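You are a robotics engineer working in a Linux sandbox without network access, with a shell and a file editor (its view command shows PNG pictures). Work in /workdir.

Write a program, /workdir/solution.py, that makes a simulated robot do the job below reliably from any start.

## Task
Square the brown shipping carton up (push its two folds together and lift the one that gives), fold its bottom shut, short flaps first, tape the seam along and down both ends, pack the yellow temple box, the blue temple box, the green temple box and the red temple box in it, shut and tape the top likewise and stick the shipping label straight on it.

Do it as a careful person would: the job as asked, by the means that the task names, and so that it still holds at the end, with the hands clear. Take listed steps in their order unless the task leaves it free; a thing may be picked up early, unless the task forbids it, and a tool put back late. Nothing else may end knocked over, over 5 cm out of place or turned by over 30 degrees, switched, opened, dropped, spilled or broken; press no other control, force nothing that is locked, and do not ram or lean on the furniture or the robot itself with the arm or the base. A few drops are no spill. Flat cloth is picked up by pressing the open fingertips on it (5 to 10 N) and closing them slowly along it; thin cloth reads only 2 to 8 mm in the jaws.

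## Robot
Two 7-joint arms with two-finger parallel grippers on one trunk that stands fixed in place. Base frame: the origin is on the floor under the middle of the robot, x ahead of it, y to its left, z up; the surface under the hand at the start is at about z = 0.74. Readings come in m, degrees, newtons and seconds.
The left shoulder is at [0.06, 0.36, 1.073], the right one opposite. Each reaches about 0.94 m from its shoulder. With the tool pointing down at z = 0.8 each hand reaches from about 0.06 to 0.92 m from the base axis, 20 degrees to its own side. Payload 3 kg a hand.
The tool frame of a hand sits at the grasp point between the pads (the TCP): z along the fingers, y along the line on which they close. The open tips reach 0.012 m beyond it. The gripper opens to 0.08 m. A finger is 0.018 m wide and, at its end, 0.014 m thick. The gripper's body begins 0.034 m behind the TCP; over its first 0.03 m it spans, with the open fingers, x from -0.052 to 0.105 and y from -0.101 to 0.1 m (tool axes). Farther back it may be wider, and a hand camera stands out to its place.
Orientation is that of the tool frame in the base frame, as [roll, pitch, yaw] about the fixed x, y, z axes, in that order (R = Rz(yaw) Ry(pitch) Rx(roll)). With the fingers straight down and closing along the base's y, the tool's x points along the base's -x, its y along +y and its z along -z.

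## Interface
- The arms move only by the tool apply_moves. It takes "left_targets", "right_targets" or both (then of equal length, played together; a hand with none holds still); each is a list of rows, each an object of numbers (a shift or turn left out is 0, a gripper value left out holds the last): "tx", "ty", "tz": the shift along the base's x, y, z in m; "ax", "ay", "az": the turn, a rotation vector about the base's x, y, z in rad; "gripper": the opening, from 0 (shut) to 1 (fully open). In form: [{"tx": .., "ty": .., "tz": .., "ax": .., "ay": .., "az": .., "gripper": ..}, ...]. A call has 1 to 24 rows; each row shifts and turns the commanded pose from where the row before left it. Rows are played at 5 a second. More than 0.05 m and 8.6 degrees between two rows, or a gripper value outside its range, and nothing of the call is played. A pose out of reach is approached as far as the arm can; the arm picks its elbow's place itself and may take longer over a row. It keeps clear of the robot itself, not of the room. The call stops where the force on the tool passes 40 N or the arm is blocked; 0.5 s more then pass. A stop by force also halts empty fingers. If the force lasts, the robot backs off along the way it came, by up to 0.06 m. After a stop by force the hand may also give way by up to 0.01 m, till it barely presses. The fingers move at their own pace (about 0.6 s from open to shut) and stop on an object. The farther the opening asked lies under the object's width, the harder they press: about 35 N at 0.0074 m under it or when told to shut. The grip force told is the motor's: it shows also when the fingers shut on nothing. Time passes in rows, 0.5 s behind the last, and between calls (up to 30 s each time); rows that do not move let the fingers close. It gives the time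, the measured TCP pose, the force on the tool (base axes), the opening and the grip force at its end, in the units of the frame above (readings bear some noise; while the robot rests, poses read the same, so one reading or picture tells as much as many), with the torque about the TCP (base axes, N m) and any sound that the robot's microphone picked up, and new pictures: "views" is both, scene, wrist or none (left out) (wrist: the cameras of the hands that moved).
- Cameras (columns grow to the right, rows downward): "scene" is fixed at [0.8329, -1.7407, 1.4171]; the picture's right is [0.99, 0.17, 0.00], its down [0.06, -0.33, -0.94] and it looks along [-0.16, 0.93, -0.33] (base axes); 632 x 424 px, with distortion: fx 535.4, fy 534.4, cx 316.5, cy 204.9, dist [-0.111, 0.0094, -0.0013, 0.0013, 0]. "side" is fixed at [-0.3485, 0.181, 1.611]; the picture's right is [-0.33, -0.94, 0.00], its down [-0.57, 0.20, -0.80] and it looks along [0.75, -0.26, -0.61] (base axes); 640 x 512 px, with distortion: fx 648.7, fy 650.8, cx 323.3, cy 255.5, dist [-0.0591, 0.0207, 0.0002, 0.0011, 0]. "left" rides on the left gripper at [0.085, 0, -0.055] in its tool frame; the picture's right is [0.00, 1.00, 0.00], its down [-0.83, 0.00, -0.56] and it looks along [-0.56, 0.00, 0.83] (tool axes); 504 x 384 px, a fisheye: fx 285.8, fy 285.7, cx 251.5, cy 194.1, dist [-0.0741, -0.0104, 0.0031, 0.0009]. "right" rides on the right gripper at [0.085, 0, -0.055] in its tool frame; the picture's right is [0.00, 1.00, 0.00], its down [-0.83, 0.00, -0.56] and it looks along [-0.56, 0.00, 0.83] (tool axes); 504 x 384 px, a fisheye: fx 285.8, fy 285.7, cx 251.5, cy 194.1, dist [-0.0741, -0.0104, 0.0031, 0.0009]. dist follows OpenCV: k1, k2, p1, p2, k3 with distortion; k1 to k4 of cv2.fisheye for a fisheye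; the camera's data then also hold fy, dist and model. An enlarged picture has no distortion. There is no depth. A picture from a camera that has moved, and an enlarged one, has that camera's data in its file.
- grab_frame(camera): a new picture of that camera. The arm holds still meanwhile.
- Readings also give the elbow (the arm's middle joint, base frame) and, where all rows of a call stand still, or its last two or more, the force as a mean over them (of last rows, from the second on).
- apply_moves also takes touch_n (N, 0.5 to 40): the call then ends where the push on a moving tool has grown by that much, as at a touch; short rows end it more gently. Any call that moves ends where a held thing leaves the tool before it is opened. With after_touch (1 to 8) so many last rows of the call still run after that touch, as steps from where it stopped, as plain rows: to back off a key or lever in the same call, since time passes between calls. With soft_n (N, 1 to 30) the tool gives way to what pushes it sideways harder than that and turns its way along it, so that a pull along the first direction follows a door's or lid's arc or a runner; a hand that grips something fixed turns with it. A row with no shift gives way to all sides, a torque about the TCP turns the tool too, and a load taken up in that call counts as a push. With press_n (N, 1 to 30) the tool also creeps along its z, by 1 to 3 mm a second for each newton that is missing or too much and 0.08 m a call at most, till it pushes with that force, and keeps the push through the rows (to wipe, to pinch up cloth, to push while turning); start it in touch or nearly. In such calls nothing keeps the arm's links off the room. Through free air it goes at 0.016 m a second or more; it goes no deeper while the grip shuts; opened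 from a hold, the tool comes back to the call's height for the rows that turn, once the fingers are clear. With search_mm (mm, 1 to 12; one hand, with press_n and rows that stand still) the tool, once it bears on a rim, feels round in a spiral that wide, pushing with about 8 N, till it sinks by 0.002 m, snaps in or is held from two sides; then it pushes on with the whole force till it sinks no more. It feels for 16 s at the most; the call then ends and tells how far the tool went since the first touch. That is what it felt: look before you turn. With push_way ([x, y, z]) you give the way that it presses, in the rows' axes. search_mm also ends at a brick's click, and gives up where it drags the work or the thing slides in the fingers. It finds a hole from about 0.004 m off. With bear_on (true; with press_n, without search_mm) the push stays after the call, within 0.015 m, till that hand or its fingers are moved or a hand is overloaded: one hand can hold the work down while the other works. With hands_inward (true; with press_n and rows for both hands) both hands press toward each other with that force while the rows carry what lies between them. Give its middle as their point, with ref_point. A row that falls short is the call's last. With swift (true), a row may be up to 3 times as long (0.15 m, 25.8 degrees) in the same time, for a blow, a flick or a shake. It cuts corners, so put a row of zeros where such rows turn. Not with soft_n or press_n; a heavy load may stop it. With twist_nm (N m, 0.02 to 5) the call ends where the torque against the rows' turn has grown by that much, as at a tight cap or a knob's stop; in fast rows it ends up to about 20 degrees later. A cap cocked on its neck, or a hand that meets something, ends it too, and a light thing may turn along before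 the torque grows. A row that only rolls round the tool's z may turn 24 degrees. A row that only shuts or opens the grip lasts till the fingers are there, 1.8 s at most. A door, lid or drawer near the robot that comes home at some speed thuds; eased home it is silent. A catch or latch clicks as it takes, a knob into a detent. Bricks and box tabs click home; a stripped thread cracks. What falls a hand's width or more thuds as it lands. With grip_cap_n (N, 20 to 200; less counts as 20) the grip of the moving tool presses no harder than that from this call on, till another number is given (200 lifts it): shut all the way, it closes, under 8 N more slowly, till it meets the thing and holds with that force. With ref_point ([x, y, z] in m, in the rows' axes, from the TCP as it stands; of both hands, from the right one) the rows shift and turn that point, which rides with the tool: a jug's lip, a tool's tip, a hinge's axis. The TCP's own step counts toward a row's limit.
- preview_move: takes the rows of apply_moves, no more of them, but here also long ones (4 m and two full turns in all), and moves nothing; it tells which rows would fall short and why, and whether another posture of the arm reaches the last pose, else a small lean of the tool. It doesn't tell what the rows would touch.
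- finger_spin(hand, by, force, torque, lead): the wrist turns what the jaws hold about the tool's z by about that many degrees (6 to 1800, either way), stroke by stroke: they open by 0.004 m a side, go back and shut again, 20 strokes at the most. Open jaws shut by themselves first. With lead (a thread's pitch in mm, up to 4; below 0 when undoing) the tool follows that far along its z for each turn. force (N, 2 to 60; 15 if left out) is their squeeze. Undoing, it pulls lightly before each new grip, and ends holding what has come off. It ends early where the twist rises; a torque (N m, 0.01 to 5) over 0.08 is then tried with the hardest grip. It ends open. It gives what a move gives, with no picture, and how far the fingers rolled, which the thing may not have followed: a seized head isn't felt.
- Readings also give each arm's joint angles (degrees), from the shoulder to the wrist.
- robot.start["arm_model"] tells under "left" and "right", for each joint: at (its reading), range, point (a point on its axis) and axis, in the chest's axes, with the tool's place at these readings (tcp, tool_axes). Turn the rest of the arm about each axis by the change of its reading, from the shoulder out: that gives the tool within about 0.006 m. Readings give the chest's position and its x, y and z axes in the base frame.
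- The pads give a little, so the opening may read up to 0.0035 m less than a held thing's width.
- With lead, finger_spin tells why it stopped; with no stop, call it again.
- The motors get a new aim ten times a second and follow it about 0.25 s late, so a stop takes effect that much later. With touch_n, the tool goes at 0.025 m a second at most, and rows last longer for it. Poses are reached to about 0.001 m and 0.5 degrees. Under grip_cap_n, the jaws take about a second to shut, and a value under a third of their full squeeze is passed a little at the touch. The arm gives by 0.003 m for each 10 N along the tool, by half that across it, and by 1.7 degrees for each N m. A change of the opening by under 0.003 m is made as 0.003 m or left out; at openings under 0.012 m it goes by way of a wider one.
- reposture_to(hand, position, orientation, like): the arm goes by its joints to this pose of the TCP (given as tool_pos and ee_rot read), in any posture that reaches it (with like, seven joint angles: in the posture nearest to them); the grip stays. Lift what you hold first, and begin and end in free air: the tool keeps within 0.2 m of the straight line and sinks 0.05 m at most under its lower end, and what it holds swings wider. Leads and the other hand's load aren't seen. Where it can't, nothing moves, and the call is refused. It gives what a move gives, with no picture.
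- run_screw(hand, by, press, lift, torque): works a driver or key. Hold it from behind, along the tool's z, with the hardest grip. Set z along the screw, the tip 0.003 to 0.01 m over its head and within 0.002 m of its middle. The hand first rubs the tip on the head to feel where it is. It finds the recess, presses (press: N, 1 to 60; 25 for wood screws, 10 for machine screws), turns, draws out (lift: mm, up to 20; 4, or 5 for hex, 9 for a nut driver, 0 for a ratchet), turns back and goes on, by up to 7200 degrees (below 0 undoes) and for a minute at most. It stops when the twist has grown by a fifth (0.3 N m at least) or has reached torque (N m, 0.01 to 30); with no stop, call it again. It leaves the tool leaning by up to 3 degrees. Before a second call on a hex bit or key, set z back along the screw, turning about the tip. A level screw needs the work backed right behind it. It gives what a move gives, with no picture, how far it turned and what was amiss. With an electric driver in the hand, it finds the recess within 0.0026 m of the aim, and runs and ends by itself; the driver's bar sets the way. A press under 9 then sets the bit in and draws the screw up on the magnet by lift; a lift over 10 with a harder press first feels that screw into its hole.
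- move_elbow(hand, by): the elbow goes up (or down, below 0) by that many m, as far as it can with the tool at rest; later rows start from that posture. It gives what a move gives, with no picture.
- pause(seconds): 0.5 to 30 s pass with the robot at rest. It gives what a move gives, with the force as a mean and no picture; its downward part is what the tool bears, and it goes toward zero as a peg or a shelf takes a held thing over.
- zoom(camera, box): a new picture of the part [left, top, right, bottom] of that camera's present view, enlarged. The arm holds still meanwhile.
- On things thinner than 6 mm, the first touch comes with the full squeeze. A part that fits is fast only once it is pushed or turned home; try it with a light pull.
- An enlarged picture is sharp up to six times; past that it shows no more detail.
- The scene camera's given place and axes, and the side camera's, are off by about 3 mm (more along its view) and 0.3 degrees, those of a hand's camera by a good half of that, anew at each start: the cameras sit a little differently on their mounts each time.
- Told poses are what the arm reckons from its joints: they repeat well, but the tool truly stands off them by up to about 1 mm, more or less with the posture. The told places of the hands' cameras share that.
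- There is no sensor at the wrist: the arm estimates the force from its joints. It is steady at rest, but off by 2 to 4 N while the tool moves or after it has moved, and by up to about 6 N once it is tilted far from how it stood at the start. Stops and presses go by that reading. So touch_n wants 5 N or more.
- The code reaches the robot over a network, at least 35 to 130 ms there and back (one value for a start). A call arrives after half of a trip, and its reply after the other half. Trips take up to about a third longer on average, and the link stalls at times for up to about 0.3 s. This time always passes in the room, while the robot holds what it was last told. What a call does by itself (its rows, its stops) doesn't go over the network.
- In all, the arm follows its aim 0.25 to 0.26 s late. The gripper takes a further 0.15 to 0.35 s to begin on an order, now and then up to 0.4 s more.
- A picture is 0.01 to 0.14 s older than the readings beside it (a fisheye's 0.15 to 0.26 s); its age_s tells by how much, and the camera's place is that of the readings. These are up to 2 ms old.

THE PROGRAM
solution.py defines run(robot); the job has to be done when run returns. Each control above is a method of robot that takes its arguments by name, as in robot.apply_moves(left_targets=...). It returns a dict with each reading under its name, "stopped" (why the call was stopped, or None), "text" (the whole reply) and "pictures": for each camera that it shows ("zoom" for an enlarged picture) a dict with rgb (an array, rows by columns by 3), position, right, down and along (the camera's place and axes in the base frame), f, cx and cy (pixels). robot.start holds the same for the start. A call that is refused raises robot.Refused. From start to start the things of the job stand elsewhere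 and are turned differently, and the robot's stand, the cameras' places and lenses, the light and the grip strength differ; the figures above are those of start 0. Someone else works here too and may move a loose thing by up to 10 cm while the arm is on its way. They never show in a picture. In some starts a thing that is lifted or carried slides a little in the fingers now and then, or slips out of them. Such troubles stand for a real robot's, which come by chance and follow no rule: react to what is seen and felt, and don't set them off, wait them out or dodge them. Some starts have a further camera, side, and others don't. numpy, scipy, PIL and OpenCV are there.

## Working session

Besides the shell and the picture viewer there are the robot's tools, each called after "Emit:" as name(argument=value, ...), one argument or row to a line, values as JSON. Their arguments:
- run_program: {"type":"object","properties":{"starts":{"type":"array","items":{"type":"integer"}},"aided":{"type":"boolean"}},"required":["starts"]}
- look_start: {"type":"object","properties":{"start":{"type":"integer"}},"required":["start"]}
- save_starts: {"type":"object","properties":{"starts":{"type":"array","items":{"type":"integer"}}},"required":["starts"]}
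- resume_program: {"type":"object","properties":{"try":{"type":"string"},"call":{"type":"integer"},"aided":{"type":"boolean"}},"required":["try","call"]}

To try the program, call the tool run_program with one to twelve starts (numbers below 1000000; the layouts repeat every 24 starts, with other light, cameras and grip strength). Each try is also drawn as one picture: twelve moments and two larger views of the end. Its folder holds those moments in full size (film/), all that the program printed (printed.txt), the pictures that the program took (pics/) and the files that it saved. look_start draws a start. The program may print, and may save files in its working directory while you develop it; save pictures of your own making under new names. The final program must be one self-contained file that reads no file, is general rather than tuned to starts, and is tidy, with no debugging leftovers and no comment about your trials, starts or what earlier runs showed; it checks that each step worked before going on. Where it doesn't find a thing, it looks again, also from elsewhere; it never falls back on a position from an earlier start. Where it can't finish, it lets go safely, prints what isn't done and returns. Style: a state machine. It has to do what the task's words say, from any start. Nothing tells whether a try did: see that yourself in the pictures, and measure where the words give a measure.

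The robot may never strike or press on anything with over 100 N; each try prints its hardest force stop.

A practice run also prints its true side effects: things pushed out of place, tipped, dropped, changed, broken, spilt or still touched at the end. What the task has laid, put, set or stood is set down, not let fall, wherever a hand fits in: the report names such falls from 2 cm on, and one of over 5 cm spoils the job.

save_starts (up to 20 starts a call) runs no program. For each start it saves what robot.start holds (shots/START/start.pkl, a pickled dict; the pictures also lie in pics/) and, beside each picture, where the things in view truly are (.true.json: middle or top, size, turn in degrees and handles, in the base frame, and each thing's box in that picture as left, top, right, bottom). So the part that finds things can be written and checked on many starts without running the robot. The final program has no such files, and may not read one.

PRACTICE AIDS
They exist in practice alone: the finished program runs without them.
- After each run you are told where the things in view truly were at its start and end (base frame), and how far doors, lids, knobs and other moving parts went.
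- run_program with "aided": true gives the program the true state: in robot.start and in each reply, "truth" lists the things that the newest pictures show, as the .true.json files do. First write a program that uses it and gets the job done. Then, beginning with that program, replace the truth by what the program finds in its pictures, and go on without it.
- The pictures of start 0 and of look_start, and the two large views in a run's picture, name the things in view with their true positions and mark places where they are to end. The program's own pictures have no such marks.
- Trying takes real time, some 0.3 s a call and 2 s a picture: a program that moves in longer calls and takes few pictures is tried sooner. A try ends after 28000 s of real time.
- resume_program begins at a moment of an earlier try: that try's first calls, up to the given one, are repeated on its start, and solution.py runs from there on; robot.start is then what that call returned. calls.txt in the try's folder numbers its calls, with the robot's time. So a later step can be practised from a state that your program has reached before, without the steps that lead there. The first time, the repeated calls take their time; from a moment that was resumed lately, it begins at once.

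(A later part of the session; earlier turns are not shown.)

Emit:
run_program(
  starts=[0,2,5,4,7,3],
  aided=true,
)

```text
start 0: the program ran to its end; ended at 165 s after 70 calls; force stops 0; side effects: none; picture: runs/076_start0/film.png
truly, at the start (base frame, m): brown shipping carton middle [0.6, -0.251, 0.742], turned -34.0 degrees; yellow temple box middle [0.392, -0.104, 0.757], turned 36.0 degrees; brown shipping carton inside top [0.575, -0.288, 0.828], turned -34.0 degrees; blue temple box middle [0.375, -0.014, 0.757], turned 54.0 degrees; green temple box middle [0.531, -0.035, 0.757], turned 52.0 degrees; red temple box middle [0.486, 0.065, 0.757], turned -86.0 degrees; shipping label middle [0.595, 0.126, 0.815], turned -38.0 degrees; brown shipping carton left bottom flap middle [0.52, -0.306, 0.749], turned to 0.0 degrees (shut 90.0, open 0.0); label feeder middle [0.611, 0.146, 0.777], turned -38.0 degrees; brown shipping carton front bottom flap middle [0.547, -0.329, 0.742], turned to 0.0 degrees (shut 90.0, open 0.0); brown shipping carton left wall middle [0.57, -0.231, 0.749], turned to 2.0 degrees (shut 90.0, open 0.0); brown shipping carton left top flap middle [0.621, -0.157, 0.749], turned to 0.0 degrees (shut 90.0, open 0.0); brown shipping carton back bottom flap middle [0.688, -0.424, 0.752], turned to 0.0 degrees (shut 90.0, open 0.0); brown shipping carton front top flap middle [0.652, -0.173, 0.742], turned to 0.0 degrees (shut 90.0, open 0.0); brown shipping carton back wall middle [0.741, -0.346, 0.752], turned to 178.0 degrees (shut 90.0, open 0.0); brown shipping carton right bottom flap middle [0.72, -0.44, 0.745], turned to -0.0 degrees (shut 90.0, open 0.0)
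truly, at the end (base frame, m): brown shipping carton middle [0.646, -0.398, 0.743], turned -13.0 degrees; yellow temple box middle [0.392, -0.104, 0.757], turned 36.0 degrees; brown shipping carton inside top [0.635, -0.442, 0.829], turned -13.0 degrees; blue temple box middle [0.375, -0.014, 0.757], turned 54.0 degrees; green temple box middle [0.531, -0.035, 0.757], turned 52.0 degrees; red temple box middle [0.486, 0.065, 0.757], turned -86.0 degrees; shipping label middle [0.595, 0.126, 0.815], turned -38.0 degrees; brown shipping carton left bottom flap middle [0.583, -0.476, 0.781], turned to 0.3 degrees (shut 90.0, open 0.0); brown shipping carton left wall middle [0.603, -0.389, 0.782], turned to 25.1 degrees (shut 90.0, open 0.0); brown shipping carton front bottom flap middle [0.625, -0.489, 0.742], turned to 0.8 degrees (shut 90.0, open 0.0); brown shipping carton back bottom flap middle [0.774, -0.525, 0.819], turned to -0.5 degrees (shut 90.0, open 0.0); brown shipping carton left top flap middle [0.623, -0.301, 0.784], turned to -0.1 degrees (shut 90.0, open 0.0); brown shipping carton back wall middle [0.795, -0.434, 0.82], turned to 154.9 degrees (shut 90.0, open 0.0)
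truly, parts that move: brown shipping carton left bottom flap turns from 90 (shut) to 0 (open) degrees: 0 at the start, 0 to 0.3 on the way, 0.3 at the end; brown shipping carton front bottom flap turns from 90 (shut) to 0 (open) degrees: 0 at the start, 0 to 1 on the way, 0.8 at the end; brown shipping carton left wall turns from 90 (shut) to 0 (open) degrees: 2 at the start, 2 to 84.4 on the way, 25.1 at the end; brown shipping carton left top flap turns from 90 (shut) to 0 (open) degrees: 0 at the start, -0.3 to 0.1 on the way, -0.1 at the end; brown shipping carton back bottom flap turns from 90 (shut) to 0 (open) degrees: 0 at the start, -4.8 to 0 on the way, -0.5 at the end; brown shipping carton front top flap turns from 90 (shut) to 0 (open) degrees: 0 at the start, 0 to 1.6 on the way, 1.2 at the end; brown shipping carton back wall turns from 90 (shut) to 0 (open) degrees: 178 at the start, 95.6 to 178 on the way, 154.9 at the end; brown shipping carton right bottom flap turns from 90 (shut) to 0 (open) degrees: -0 at the start, -0.1 to 0.2 on the way, -0.1 at the end
23 TROUBLE stand_up stopped in row 6 (right hand): the held thing left the tool; the commanded pose is now the measured one ['stand_up:883', 'move:656']
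34 TROUBLE stand_up stopped in row 9 (right hand): the held thing left the tool; the commanded pose is now the measured one ['stand_up:883', 'move:656']
45 TROUBLE stand_up stopped in row 8 (right hand): the held thing left the tool; the commanded pose is now the measured one ['stand_up:883', 'move:656']
56 TROUBLE stand_up stopped in row 7 (right hand): the held thing left the tool; the commanded pose is now the measured one ['stand_up:883', 'move:656']
67 TROUBLE stand_up stopped in row 4 (right hand): the held thing left the tool; the commanded pose is now the measured one ['stand_up:883', 'move:656']
70 end None real=183 ['square the carton', 'fold its bottom', 'tape its bottom', 'pack the boxes', 'fold its top', 'tape its top', 'put the tape gun back', 'stick the label on straight'] {}

start 2: the program ran to its end; ended at 196 s after 87 calls; force stops 0; side effects: none; picture: runs/076_start2/film.png
truly, at the start (base frame, m): brown shipping carton middle [0.645, -0.168, 0.742], turned -45.0 degrees; yellow temple box middle [0.473, -0.083, 0.757], turned -141.0 degrees; brown shipping carton inside top [0.613, -0.2, 0.828], turned -45.0 degrees; blue temple box middle [0.378, -0.023, 0.757], turned -103.0 degrees; green temple box middle [0.564, 0.012, 0.757], turned 46.0 degrees; red temple box middle [0.538, 0.08, 0.757], turned -135.0 degrees; shipping label middle [0.634, 0.139, 0.815], turned -45.0 degrees; label feeder middle [0.653, 0.158, 0.777], turned -45.0 degrees; brown shipping carton left bottom flap middle [0.556, -0.207, 0.749], turned to 0.0 degrees (shut 90.0, open 0.0); brown shipping carton front bottom flap middle [0.578, -0.235, 0.742], turned to 0.0 degrees (shut 90.0, open 0.0); brown shipping carton left wall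 middle [0.62, -0.144, 0.749], turned to 2.0 degrees (shut 90.0, open 0.0); brown shipping carton left top flap middle [0.684, -0.08, 0.749], turned to 0.0 degrees (shut 90.0, open 0.0); brown shipping carton back bottom flap middle [0.699, -0.355, 0.752], turned to 0.0 degrees (shut 90.0, open 0.0); brown shipping carton front top flap middle [0.711, -0.102, 0.742], turned to 0.0 degrees (shut 90.0, open 0.0); brown shipping carton right bottom flap middle [0.726, -0.377, 0.745], turned to -0.0 degrees (shut 90.0, open 0.0); brown shipping carton back wall middle [0.765, -0.289, 0.752], turned to 178.0 degrees (shut 90.0, open 0.0)
truly, at the end (base frame, m): brown shipping carton middle [0.652, -0.368, 0.742], turned -21.0 degrees; yellow temple box middle [0.473, -0.083, 0.757], turned -141.0 degrees; brown shipping carton inside top [0.636, -0.41, 0.828], turned -21.0 degrees; blue temple box middle [0.378, -0.023, 0.757], turned -103.0 degrees; green temple box middle [0.564, 0.012, 0.757], turned 46.0 degrees; red temple box middle [0.538, 0.08, 0.757], turned -135.0 degrees; shipping label middle [0.634, 0.139, 0.815], turned -45.0 degrees; brown shipping carton left bottom flap middle [0.58, -0.436, 0.778], turned to -0.0 degrees (shut 90.0, open 0.0); brown shipping carton left wall middle [0.613, -0.353, 0.778], turned to 22.8 degrees (shut 90.0, open 0.0); brown shipping carton front bottom flap middle [0.618, -0.455, 0.742], turned to 0.8 degrees (shut 90.0, open 0.0); brown shipping carton back bottom flap middle [0.764, -0.513, 0.812], turned to -1.0 degrees (shut 90.0, open 0.0); brown shipping carton back wall middle [0.798, -0.425, 0.811], turned to 157.2 degrees (shut 90.0, open 0.0); brown shipping carton left top flap middle [0.645, -0.269, 0.778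], turned to -0.1 degrees (shut 90.0, open 0.0)
truly, parts that move: brown shipping carton left bottom flap turns from 90 (shut) to 0 (open) degrees: 0 at the start, -0.1 to 0.1 on the way, -0 at the end; brown shipping carton front bottom flap turns from 90 (shut) to 0 (open) degrees: 0 at the start, 0 to 1 on the way, 0.8 at the end; brown shipping carton left wall turns from 90 (shut) to 0 (open) degrees: 2 at the start, 2 to 85.5 on the way, 22.8 at the end; brown shipping carton left top flap turns from 90 (shut) to 0 (open) degrees: 0 at the start, -0.3 to 0 on the way, -0.1 at the end; brown shipping carton back bottom flap turns from 90 (shut) to 0 (open) degrees: 0 at the start, -6 to 0 on the way, -1 at the end; brown shipping carton front top flap turns from 90 (shut) to 0 (open) degrees: 0 at the start, 0 to 1.1 on the way, 0.5 at the end; brown shipping carton right bottom flap turns from 90 (shut) to 0 (open) degrees: -0 at the start, -0 to 0.4 on the way, 0 at the end; brown shipping carton back wall turns from 90 (shut) to 0 (open) degrees: 178 at the start, 94.5 to 178 on the way, 157.2 at the end
24 TROUBLE stand_up stopped in row 6 (right hand): the held thing left the tool; the commanded pose is now the measured one ['stand_up:883', 'move:656']
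35 TROUBLE stand_up stopped in row 8 (right hand): the held thing left the tool; the commanded pose is now the measured one ['stand_up:883', 'move:656']
46 TROUBLE stand_up stopped in row 8 (right hand): the held thing left the tool; the commanded pose is now the measured one ['stand_up:883', 'move:656']
73 TROUBLE stand_up stopped in row 5 (right hand): the held thing left the tool; the commanded pose is now the measured one ['stand_up:883', 'move:656']
84 TROUBLE stand_up stopped in row 6 (right hand): the held thing left the tool; the commanded pose is now the measured one ['stand_up:883', 'move:656']
87 end None real=194 ['square the carton', 'fold its bottom', 'tape its bottom', 'pack the boxes', 'fold its top', 'tape its top', 'put the tape gun back', 'stick the label on straight'] {}

start 5: the program ran to its end; ended at 167 s after 70 calls; force stops 0; side effects: none; picture: runs/076_start5/film.png
truly, at the start (base frame, m): brown shipping carton middle [0.602, -0.241, 0.742], turned -36.0 degrees; yellow temple box middle [0.492, -0.093, 0.757], turned 49.0 degrees; brown shipping carton inside top [0.576, -0.277, 0.828], turned -36.0 degrees; blue temple box middle [0.384, -0.05, 0.757], turned 55.0 degrees; green temple box middle [0.571, 0.023, 0.757], turned -160.0 degrees; red temple box middle [0.501, 0.105, 0.757], turned -163.0 degrees; shipping label middle [0.656, 0.141, 0.815], turned -48.0 degrees; label feeder middle [0.676, 0.158, 0.777], turned -48.0 degrees; brown shipping carton left bottom flap middle [0.521, -0.294, 0.749], turned to 0.0 degrees (shut 90.0, open 0.0); brown shipping carton front bottom flap middle [0.547, -0.317, 0.742], turned to 0.0 degrees (shut 90.0, open 0.0); brown shipping carton left wall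 middle [0.573, -0.221, 0.749], turned to 2.0 degrees (shut 90.0, open 0.0); brown shipping carton left top flap middle [0.626, -0.148, 0.749], turned to 0.0 degrees (shut 90.0, open 0.0); brown shipping carton back bottom flap middle [0.685, -0.416, 0.752], turned to 0.0 degrees (shut 90.0, open 0.0); brown shipping carton front top flap middle [0.656, -0.165, 0.742], turned to 0.0 degrees (shut 90.0, open 0.0); brown shipping carton back wall middle [0.74, -0.34, 0.752], turned to 178.0 degrees (shut 90.0, open 0.0); brown shipping carton right bottom flap middle [0.716, -0.433, 0.745], turned to -0.0 degrees (shut 90.0, open 0.0)
truly, at the end (base frame, m): brown shipping carton middle [0.658, -0.289, 0.742], turned -20.0 degrees; yellow temple box middle [0.492, -0.093, 0.757], turned 49.0 degrees; brown shipping carton inside top [0.642, -0.331, 0.828], turned -20.0 degrees; blue temple box middle [0.384, -0.05, 0.757], turned 55.0 degrees; green temple box middle [0.571, 0.023, 0.757], turned -160.0 degrees; red temple box middle [0.501, 0.105, 0.757], turned -163.0 degrees; shipping label middle [0.656, 0.141, 0.815], turned -48.0 degrees; brown shipping carton left bottom flap middle [0.589, -0.36, 0.774], turned to 0.2 degrees (shut 90.0, open 0.0); brown shipping carton front bottom flap middle [0.625, -0.377, 0.742], turned to 0.7 degrees (shut 90.0, open 0.0); brown shipping carton back bottom flap middle [0.775, -0.433, 0.804], turned to -1.0 degrees (shut 90.0, open 0.0); brown shipping carton left wall middle [0.62, -0.275, 0.774], turned to 19.7 degrees (shut 90.0, open 0.0)
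truly, parts that move: brown shipping carton left bottom flap turns from 90 (shut) to 0 (open) degrees: 0 at the start, 0 to 0.2 on the way, 0.2 at the end; brown shipping carton front bottom flap turns from 90 (shut) to 0 (open) degrees: 0 at the start, 0 to 0.7 on the way, 0.7 at the end; brown shipping carton left wall turns from 90 (shut) to 0 (open) degrees: 2 at the start, 2 to 84.7 on the way, 19.7 at the end; brown shipping carton left top flap turns from 90 (shut) to 0 (open) degrees: 0 at the start, -0.2 to 0.1 on the way, -0.2 at the end; brown shipping carton back bottom flap turns from 90 (shut) to 0 (open) degrees: 0 at the start, -4.1 to 0 on the way, -1 at the end; brown shipping carton front top flap turns from 90 (shut) to 0 (open) degrees: 0 at the start, 0 to 1.1 on the way, 1 at the end; brown shipping carton back wall turns from 90 (shut) to 0 (open) degrees: 178 at the start, 95.3 to 178 on the way, 160.3 at the end; brown shipping carton right bottom flap turns from 90 (shut) to 0 (open) degrees: -0 at the start, -0.3 to -0 on the way, -0.2 at the end
23 TROUBLE stand_up stopped in row 6 (right hand): the held thing left the tool; the commanded pose is now the measured one ['stand_up:883', 'move:656']
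34 TROUBLE stand_up stopped in row 7 (right hand): the held thing left the tool; the commanded pose is now the measured one ['stand_up:883', 'move:656']
45 TROUBLE stand_up stopped in row 7 (right hand): the held thing left the tool; the commanded pose is now the measured one ['stand_up:883', 'move:656']
56 TROUBLE stand_up stopped in row 7 (right hand): the held thing left the tool; the commanded pose is now the measured one ['stand_up:883', 'move:656']
67 TROUBLE stand_up stopped in row 5 (right hand): the held thing left the tool; the commanded pose is now the measured one ['stand_up:883', 'move:656']
70 end None real=194 ['square the carton', 'fold its bottom', 'tape its bottom', 'pack the boxes', 'fold its top', 'tape its top', 'put the tape gun back', 'stick the label on straight'] {}

start 4: the program ran to its end; ended at 157 s after 66 calls; force stops 0; side effects: none; picture: runs/076_start4/film.png
truly, at the start (base frame, m): brown shipping carton middle [0.63, -0.195, 0.742], turned -51.0 degrees; yellow temple box middle [0.438, -0.14, 0.757], turned 46.0 degrees; brown shipping carton inside top [0.595, -0.223, 0.828], turned -51.0 degrees; blue temple box middle [0.366, -0.04, 0.757], turned 153.0 degrees; green temple box middle [0.527, -0.033, 0.757], turned 39.0 degrees; red temple box middle [0.476, 0.018, 0.757], turned -125.0 degrees; shipping label middle [0.616, 0.08, 0.815], turned -42.0 degrees; brown shipping carton front bottom flap middle [0.556, -0.254, 0.742], turned to 0.0 degrees (shut 90.0, open 0.0); brown shipping carton left bottom flap middle [0.538, -0.224, 0.749], turned to 0.0 degrees (shut 90.0, open 0.0); brown shipping carton back bottom flap middle [0.663, -0.386, 0.752], turned to 0.0 degrees (shut 90.0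, open 0.0); brown shipping carton right bottom flap middle [0.688, -0.411, 0.745], turned to -0.0 degrees (shut 90.0, open 0.0); label feeder middle [0.633, 0.099, 0.777], turned -42.0 degrees; brown shipping carton left wall middle [0.608, -0.168, 0.749], turned to 2.0 degrees (shut 90.0, open 0.0); brown shipping carton back wall middle [0.736, -0.328, 0.752], turned to 178.0 degrees (shut 90.0, open 0.0); brown shipping carton right wall middle [0.758, -0.355, 0.745], turned to 2.0 degrees (shut 90.0, open 0.0); brown shipping carton left top flap middle [0.678, -0.111, 0.749], turned to 0.0 degrees (shut 90.0, open 0.0)
truly, at the end (base frame, m): brown shipping carton middle [0.113, -1.078, 0.054], turned -1.0 degrees; yellow temple box middle [0.438, -0.14, 0.757], turned 46.0 degrees; blue temple box middle [0.366, -0.04, 0.757], turned 153.0 degrees; green temple box middle [0.527, -0.033, 0.757], turned 39.0 degrees; red temple box middle [0.476, 0.018, 0.757], turned -125.0 degrees; shipping label middle [0.616, 0.08, 0.815], turned -42.0 degrees
truly, parts that move: brown shipping carton front bottom flap turns from 90 (shut) to 0 (open) degrees: 0 at the start, 0 to 0.9 on the way, 0.2 at the end; brown shipping carton left bottom flap turns from 90 (shut) to 0 (open) degrees: 0 at the start, 0 to 0.2 on the way, 0.2 at the end; brown shipping carton back bottom flap turns from 90 (shut) to 0 (open) degrees: 0 at the start, -6.7 to 0 on the way, -2.9 at the end; brown shipping carton right bottom flap turns from 90 (shut) to 0 (open) degrees: -0 at the start, -0 to 0.6 on the way, 0.1 at the end; brown shipping carton left wall turns from 90 (shut) to 0 (open) degrees: 2 at the start, 2 to 85.6 on the way, 27.4 at the end; brown shipping carton back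 wall turns from 90 (shut) to 0 (open) degrees: 178 at the start, 94.4 to 178 on the way, 152.6 at the end; brown shipping carton right wall turns from 90 (shut) to 0 (open) degrees: 2 at the start, 2 to 85.6 on the way, 27.4 at the end; brown shipping carton left top flap turns from 90 (shut) to 0 (open) degrees: 0 at the start, 0 to 0.1 on the way, -0 at the end
24 TROUBLE stand_up stopped in row 7 (right hand): the held thing left the tool; the commanded pose is now the measured one ['stand_up:883', 'move:656']
35 TROUBLE stand_up stopped in row 11 (right hand): the held thing left the tool; the commanded pose is now the measured one ['stand_up:883', 'move:656']
46 TROUBLE stand_up stopped in row 10 (right hand): the held thing left the tool; the commanded pose is now the measured one ['stand_up:883', 'move:656']
57 TROUBLE stand_up stopped in row 7 (right hand): the held thing left the tool; the commanded pose is now the measured one ['stand_up:883', 'move:656']
63 TROUBLE recover_erecting the carton can't be made out ['recover_erecting:1771', 'require:722']
66 end None real=185 ['square the carton', 'fold its bottom', 'tape its bottom', 'pack the boxes', 'fold its top', 'tape its top', 'put the tape gun back', 'stick the label on straight'] {}

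start 7: the program ran to its end; ended at 164 s after 71 calls; force stops 0; side effects: none; picture: runs/076_start7/film.png
truly, at the start (base frame, m): brown shipping carton middle [0.645, -0.168, 0.742], turned -45.0 degrees; yellow temple box middle [0.457, -0.094, 0.757], turned 47.0 degrees; brown shipping carton inside top [0.613, -0.2, 0.828], turned -45.0 degrees; blue temple box middle [0.4, -0.018, 0.757], turned -88.0 degrees; green temple box middle [0.564, 0.012, 0.757], turned 46.0 degrees; red temple box middle [0.507, 0.068, 0.757], turned 43.0 degrees; shipping label middle [0.634, 0.139, 0.815], turned -45.0 degrees; label feeder middle [0.653, 0.158, 0.777], turned -45.0 degrees; brown shipping carton left bottom flap middle [0.556, -0.207, 0.749], turned to 0.0 degrees (shut 90.0, open 0.0); brown shipping carton front bottom flap middle [0.578, -0.235, 0.742], turned to 0.0 degrees (shut 90.0, open 0.0); brown shipping carton left wall middle [0.62, -0.144, 0.749], turned to 2.0 degrees (shut 90.0, open 0.0); brown shipping carton back bottom flap middle [0.699, -0.355, 0.752], turned to 0.0 degrees (shut 90.0, open 0.0); brown shipping carton right bottom flap middle [0.726, -0.377, 0.745], turned to -0.0 degrees (shut 90.0, open 0.0); brown shipping carton left top flap middle [0.684, -0.08, 0.749], turned to 0.0 degrees (shut 90.0, open 0.0); brown shipping carton back wall middle [0.765, -0.289, 0.752], turned to 178.0 degrees (shut 90.0, open 0.0); brown shipping carton front top flap middle [0.711, -0.102, 0.742], turned to 0.0 degrees (shut 90.0, open 0.0)
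truly, at the end (base frame, m): brown shipping carton middle [0.694, -0.253, 0.742], turned -20.0 degrees; yellow temple box middle [0.457, -0.094, 0.757], turned 47.0 degrees; brown shipping carton inside top [0.679, -0.295, 0.828], turned -20.0 degrees; blue temple box middle [0.4, -0.018, 0.757], turned -88.0 degrees; green temple box middle [0.564, 0.012, 0.757], turned 46.0 degrees; red temple box middle [0.507, 0.068, 0.757], turned 43.0 degrees; shipping label middle [0.634, 0.139, 0.815], turned -45.0 degrees; brown shipping carton left bottom flap middle [0.624, -0.323, 0.778], turned to 0.1 degrees (shut 90.0, open 0.0); brown shipping carton front bottom flap middle [0.662, -0.341, 0.743], turned to 1.1 degrees (shut 90.0, open 0.0); brown shipping carton back bottom flap middle [0.81, -0.393, 0.812], turned to -0.9 degrees (shut 90.0, open 0.0)
truly, parts that move: brown shipping carton left bottom flap turns from 90 (shut) to 0 (open) degrees: 0 at the start, -0.2 to 0.1 on the way, 0.1 at the end; brown shipping carton front bottom flap turns from 90 (shut) to 0 (open) degrees: 0 at the start, 0 to 1.2 on the way, 1.1 at the end; brown shipping carton left wall turns from 90 (shut) to 0 (open) degrees: 2 at the start, 2 to 85.7 on the way, 22.7 at the end; brown shipping carton back bottom flap turns from 90 (shut) to 0 (open) degrees: 0 at the start, -3.8 to 0 on the way, -0.9 at the end; brown shipping carton right bottom flap turns from 90 (shut) to 0 (open) degrees: -0 at the start, -0 to 0.6 on the way, 0.4 at the end; brown shipping carton left top flap turns from 90 (shut) to 0 (open) degrees: 0 at the start, -0.1 to 0.1 on the way, -0.1 at the end; brown shipping carton back wall turns from 90 (shut) to 0 (open) degrees: 178 at the start, 94.3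 to 178 on the way, 157.3 at the end; brown shipping carton front top flap turns from 90 (shut) to 0 (open) degrees: 0 at the start, 0 to 1 on the way, 1 at the end
24 TROUBLE stand_up stopped in row 7 (right hand): the held thing left the tool; the commanded pose is now the measured one ['stand_up:883', 'move:656']
35 TROUBLE stand_up stopped in row 7 (right hand): the held thing left the tool; the commanded pose is now the measured one ['stand_up:883', 'move:656']
46 TROUBLE stand_up stopped in row 8 (right hand): the held thing left the tool; the commanded pose is now the measured one ['stand_up:883', 'move:656']
57 TROUBLE stand_up stopped in row 7 (right hand): the held thing left the tool; the commanded pose is now the measured one ['stand_up:883', 'move:656']
68 TROUBLE stand_up stopped in row 6 (right hand): the held thing left the tool; the commanded pose is now the measured one ['stand_up:883', 'move:656']
71 end None real=169 ['square the carton', 'fold its bottom', 'tape its bottom', 'pack the boxes', 'fold its top', 'tape its top', 'put the tape gun back', 'stick the label on straight'] {}

start 3: the program ran to its end; ended at 199 s after 87 calls; force stops 0; side effects: none; picture: runs/076_start3/film.png
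truly, at the start (base frame, m): brown shipping carton middle [0.645, -0.168, 0.742], turned -45.0 degrees; yellow temple box middle [0.457, -0.094, 0.757], turned 47.0 degrees; brown shipping carton inside top [0.613, -0.2, 0.828], turned -45.0 degrees; blue temple box middle [0.401, -0.038, 0.757], turned 43.0 degrees; green temple box middle [0.564, 0.012, 0.757], turned 46.0 degrees; red temple box middle [0.507, 0.068, 0.757], turned 43.0 degrees; shipping label middle [0.634, 0.139, 0.815], turned -45.0 degrees; label feeder middle [0.653, 0.158, 0.777], turned -45.0 degrees; brown shipping carton left bottom flap middle [0.556, -0.207, 0.749], turned to 0.0 degrees (shut 90.0, open 0.0); brown shipping carton front bottom flap middle [0.578, -0.235, 0.742], turned to 0.0 degrees (shut 90.0, open 0.0); brown shipping carton left wall middle [0.62, -0.144, 0.749], turned to 2.0 degrees (shut 90.0, open 0.0); brown shipping carton back bottom flap middle [0.699, -0.355, 0.752], turned to 0.0 degrees (shut 90.0, open 0.0); brown shipping carton left top flap middle [0.684, -0.08, 0.749], turned to 0.0 degrees (shut 90.0, open 0.0); brown shipping carton front top flap middle [0.711, -0.102, 0.742], turned to 0.0 degrees (shut 90.0, open 0.0); brown shipping carton right bottom flap middle [0.726, -0.377, 0.745], turned to -0.0 degrees (shut 90.0, open 0.0); brown shipping carton back wall middle [0.765, -0.289, 0.752], turned to 178.0 degrees (shut 90.0, open 0.0)
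truly, at the end (base frame, m): brown shipping carton middle [0.678, -0.4, 0.743], turned -16.0 degrees; yellow temple box middle [0.457, -0.094, 0.757], turned 47.0 degrees; brown shipping carton inside top [0.664, -0.444, 0.829], turned -16.0 degrees; blue temple box middle [0.401, -0.038, 0.757], turned 43.0 degrees; green temple box middle [0.564, 0.012, 0.757], turned 46.0 degrees; red temple box middle [0.507, 0.068, 0.757], turned 43.0 degrees; shipping label middle [0.634, 0.139, 0.815], turned -45.0 degrees; brown shipping carton left bottom flap middle [0.61, -0.475, 0.782], turned to 0.1 degrees (shut 90.0, open 0.0); brown shipping carton left wall middle [0.634, -0.388, 0.784], turned to 26.4 degrees (shut 90.0, open 0.0); brown shipping carton front bottom flap middle [0.652, -0.49, 0.742], turned to 0.9 degrees (shut 90.0, open 0.0); brown shipping carton left top flap middle [0.659, -0.302, 0.785], turned to -0.0 degrees (shut 90.0, open 0.0); brown shipping carton back bottom flap middle [0.797, -0.533, 0.822], turned to -0.6 degrees (shut 90.0, open 0.0); brown shipping carton back wall middle [0.823, -0.443, 0.823], turned to 153.6 degrees (shut 90.0, open 0.0)
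truly, parts that move: brown shipping carton left bottom flap turns from 90 (shut) to 0 (open) degrees: 0 at the start, 0 to 0.2 on the way, 0.1 at the end; brown shipping carton front bottom flap turns from 90 (shut) to 0 (open) degrees: 0 at the start, 0 to 1.1 on the way, 0.9 at the end; brown shipping carton left wall turns from 90 (shut) to 0 (open) degrees: 2 at the start, 2 to 85.7 on the way, 26.4 at the end; brown shipping carton back bottom flap turns from 90 (shut) to 0 (open) degrees: 0 at the start, -5.7 to 0 on the way, -0.6 at the end; brown shipping carton left top flap turns from 90 (shut) to 0 (open) degrees: 0 at the start, -0.2 to 0.1 on the way, -0 at the end; brown shipping carton front top flap turns from 90 (shut) to 0 (open) degrees: 0 at the start, 0 to 0.9 on the way, 0.9 at the end; brown shipping carton right bottom flap turns from 90 (shut) to 0 (open) degrees: -0 at the start, -0 to 0.6 on the way, 0.6 at the end; brown shipping carton back wall turns from 90 (shut) to 0 (open) degrees: 178 at the start, 94.3 to 178 on the way, 153.6 at the end
24 TROUBLE stand_up stopped in row 8 (right hand): the held thing left the tool; the commanded pose is now the measured one ['stand_up:883', 'move:656']
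35 TROUBLE stand_up stopped in row 8 (right hand): the held thing left the tool; the commanded pose is now the measured one ['stand_up:883', 'move:656']
62 TROUBLE stand_up stopped in row 7 (right hand): the held thing left the tool; the commanded pose is now the measured one ['stand_up:883', 'move:656']
73 TROUBLE stand_up stopped in row 6 (right hand): the held thing left the tool; the commanded pose is now the measured one ['stand_up:883', 'move:656']
84 TROUBLE stand_up stopped in row 5 (right hand): the held thing left the tool; the commanded pose is now the measured one ['stand_up:883', 'move:656']
87 end None real=224 ['square the carton', 'fold its bottom', 'tape its bottom', 'pack the boxes', 'fold its top', 'tape its top', 'put the tape gun back', 'stick the label on straight'] {}
```

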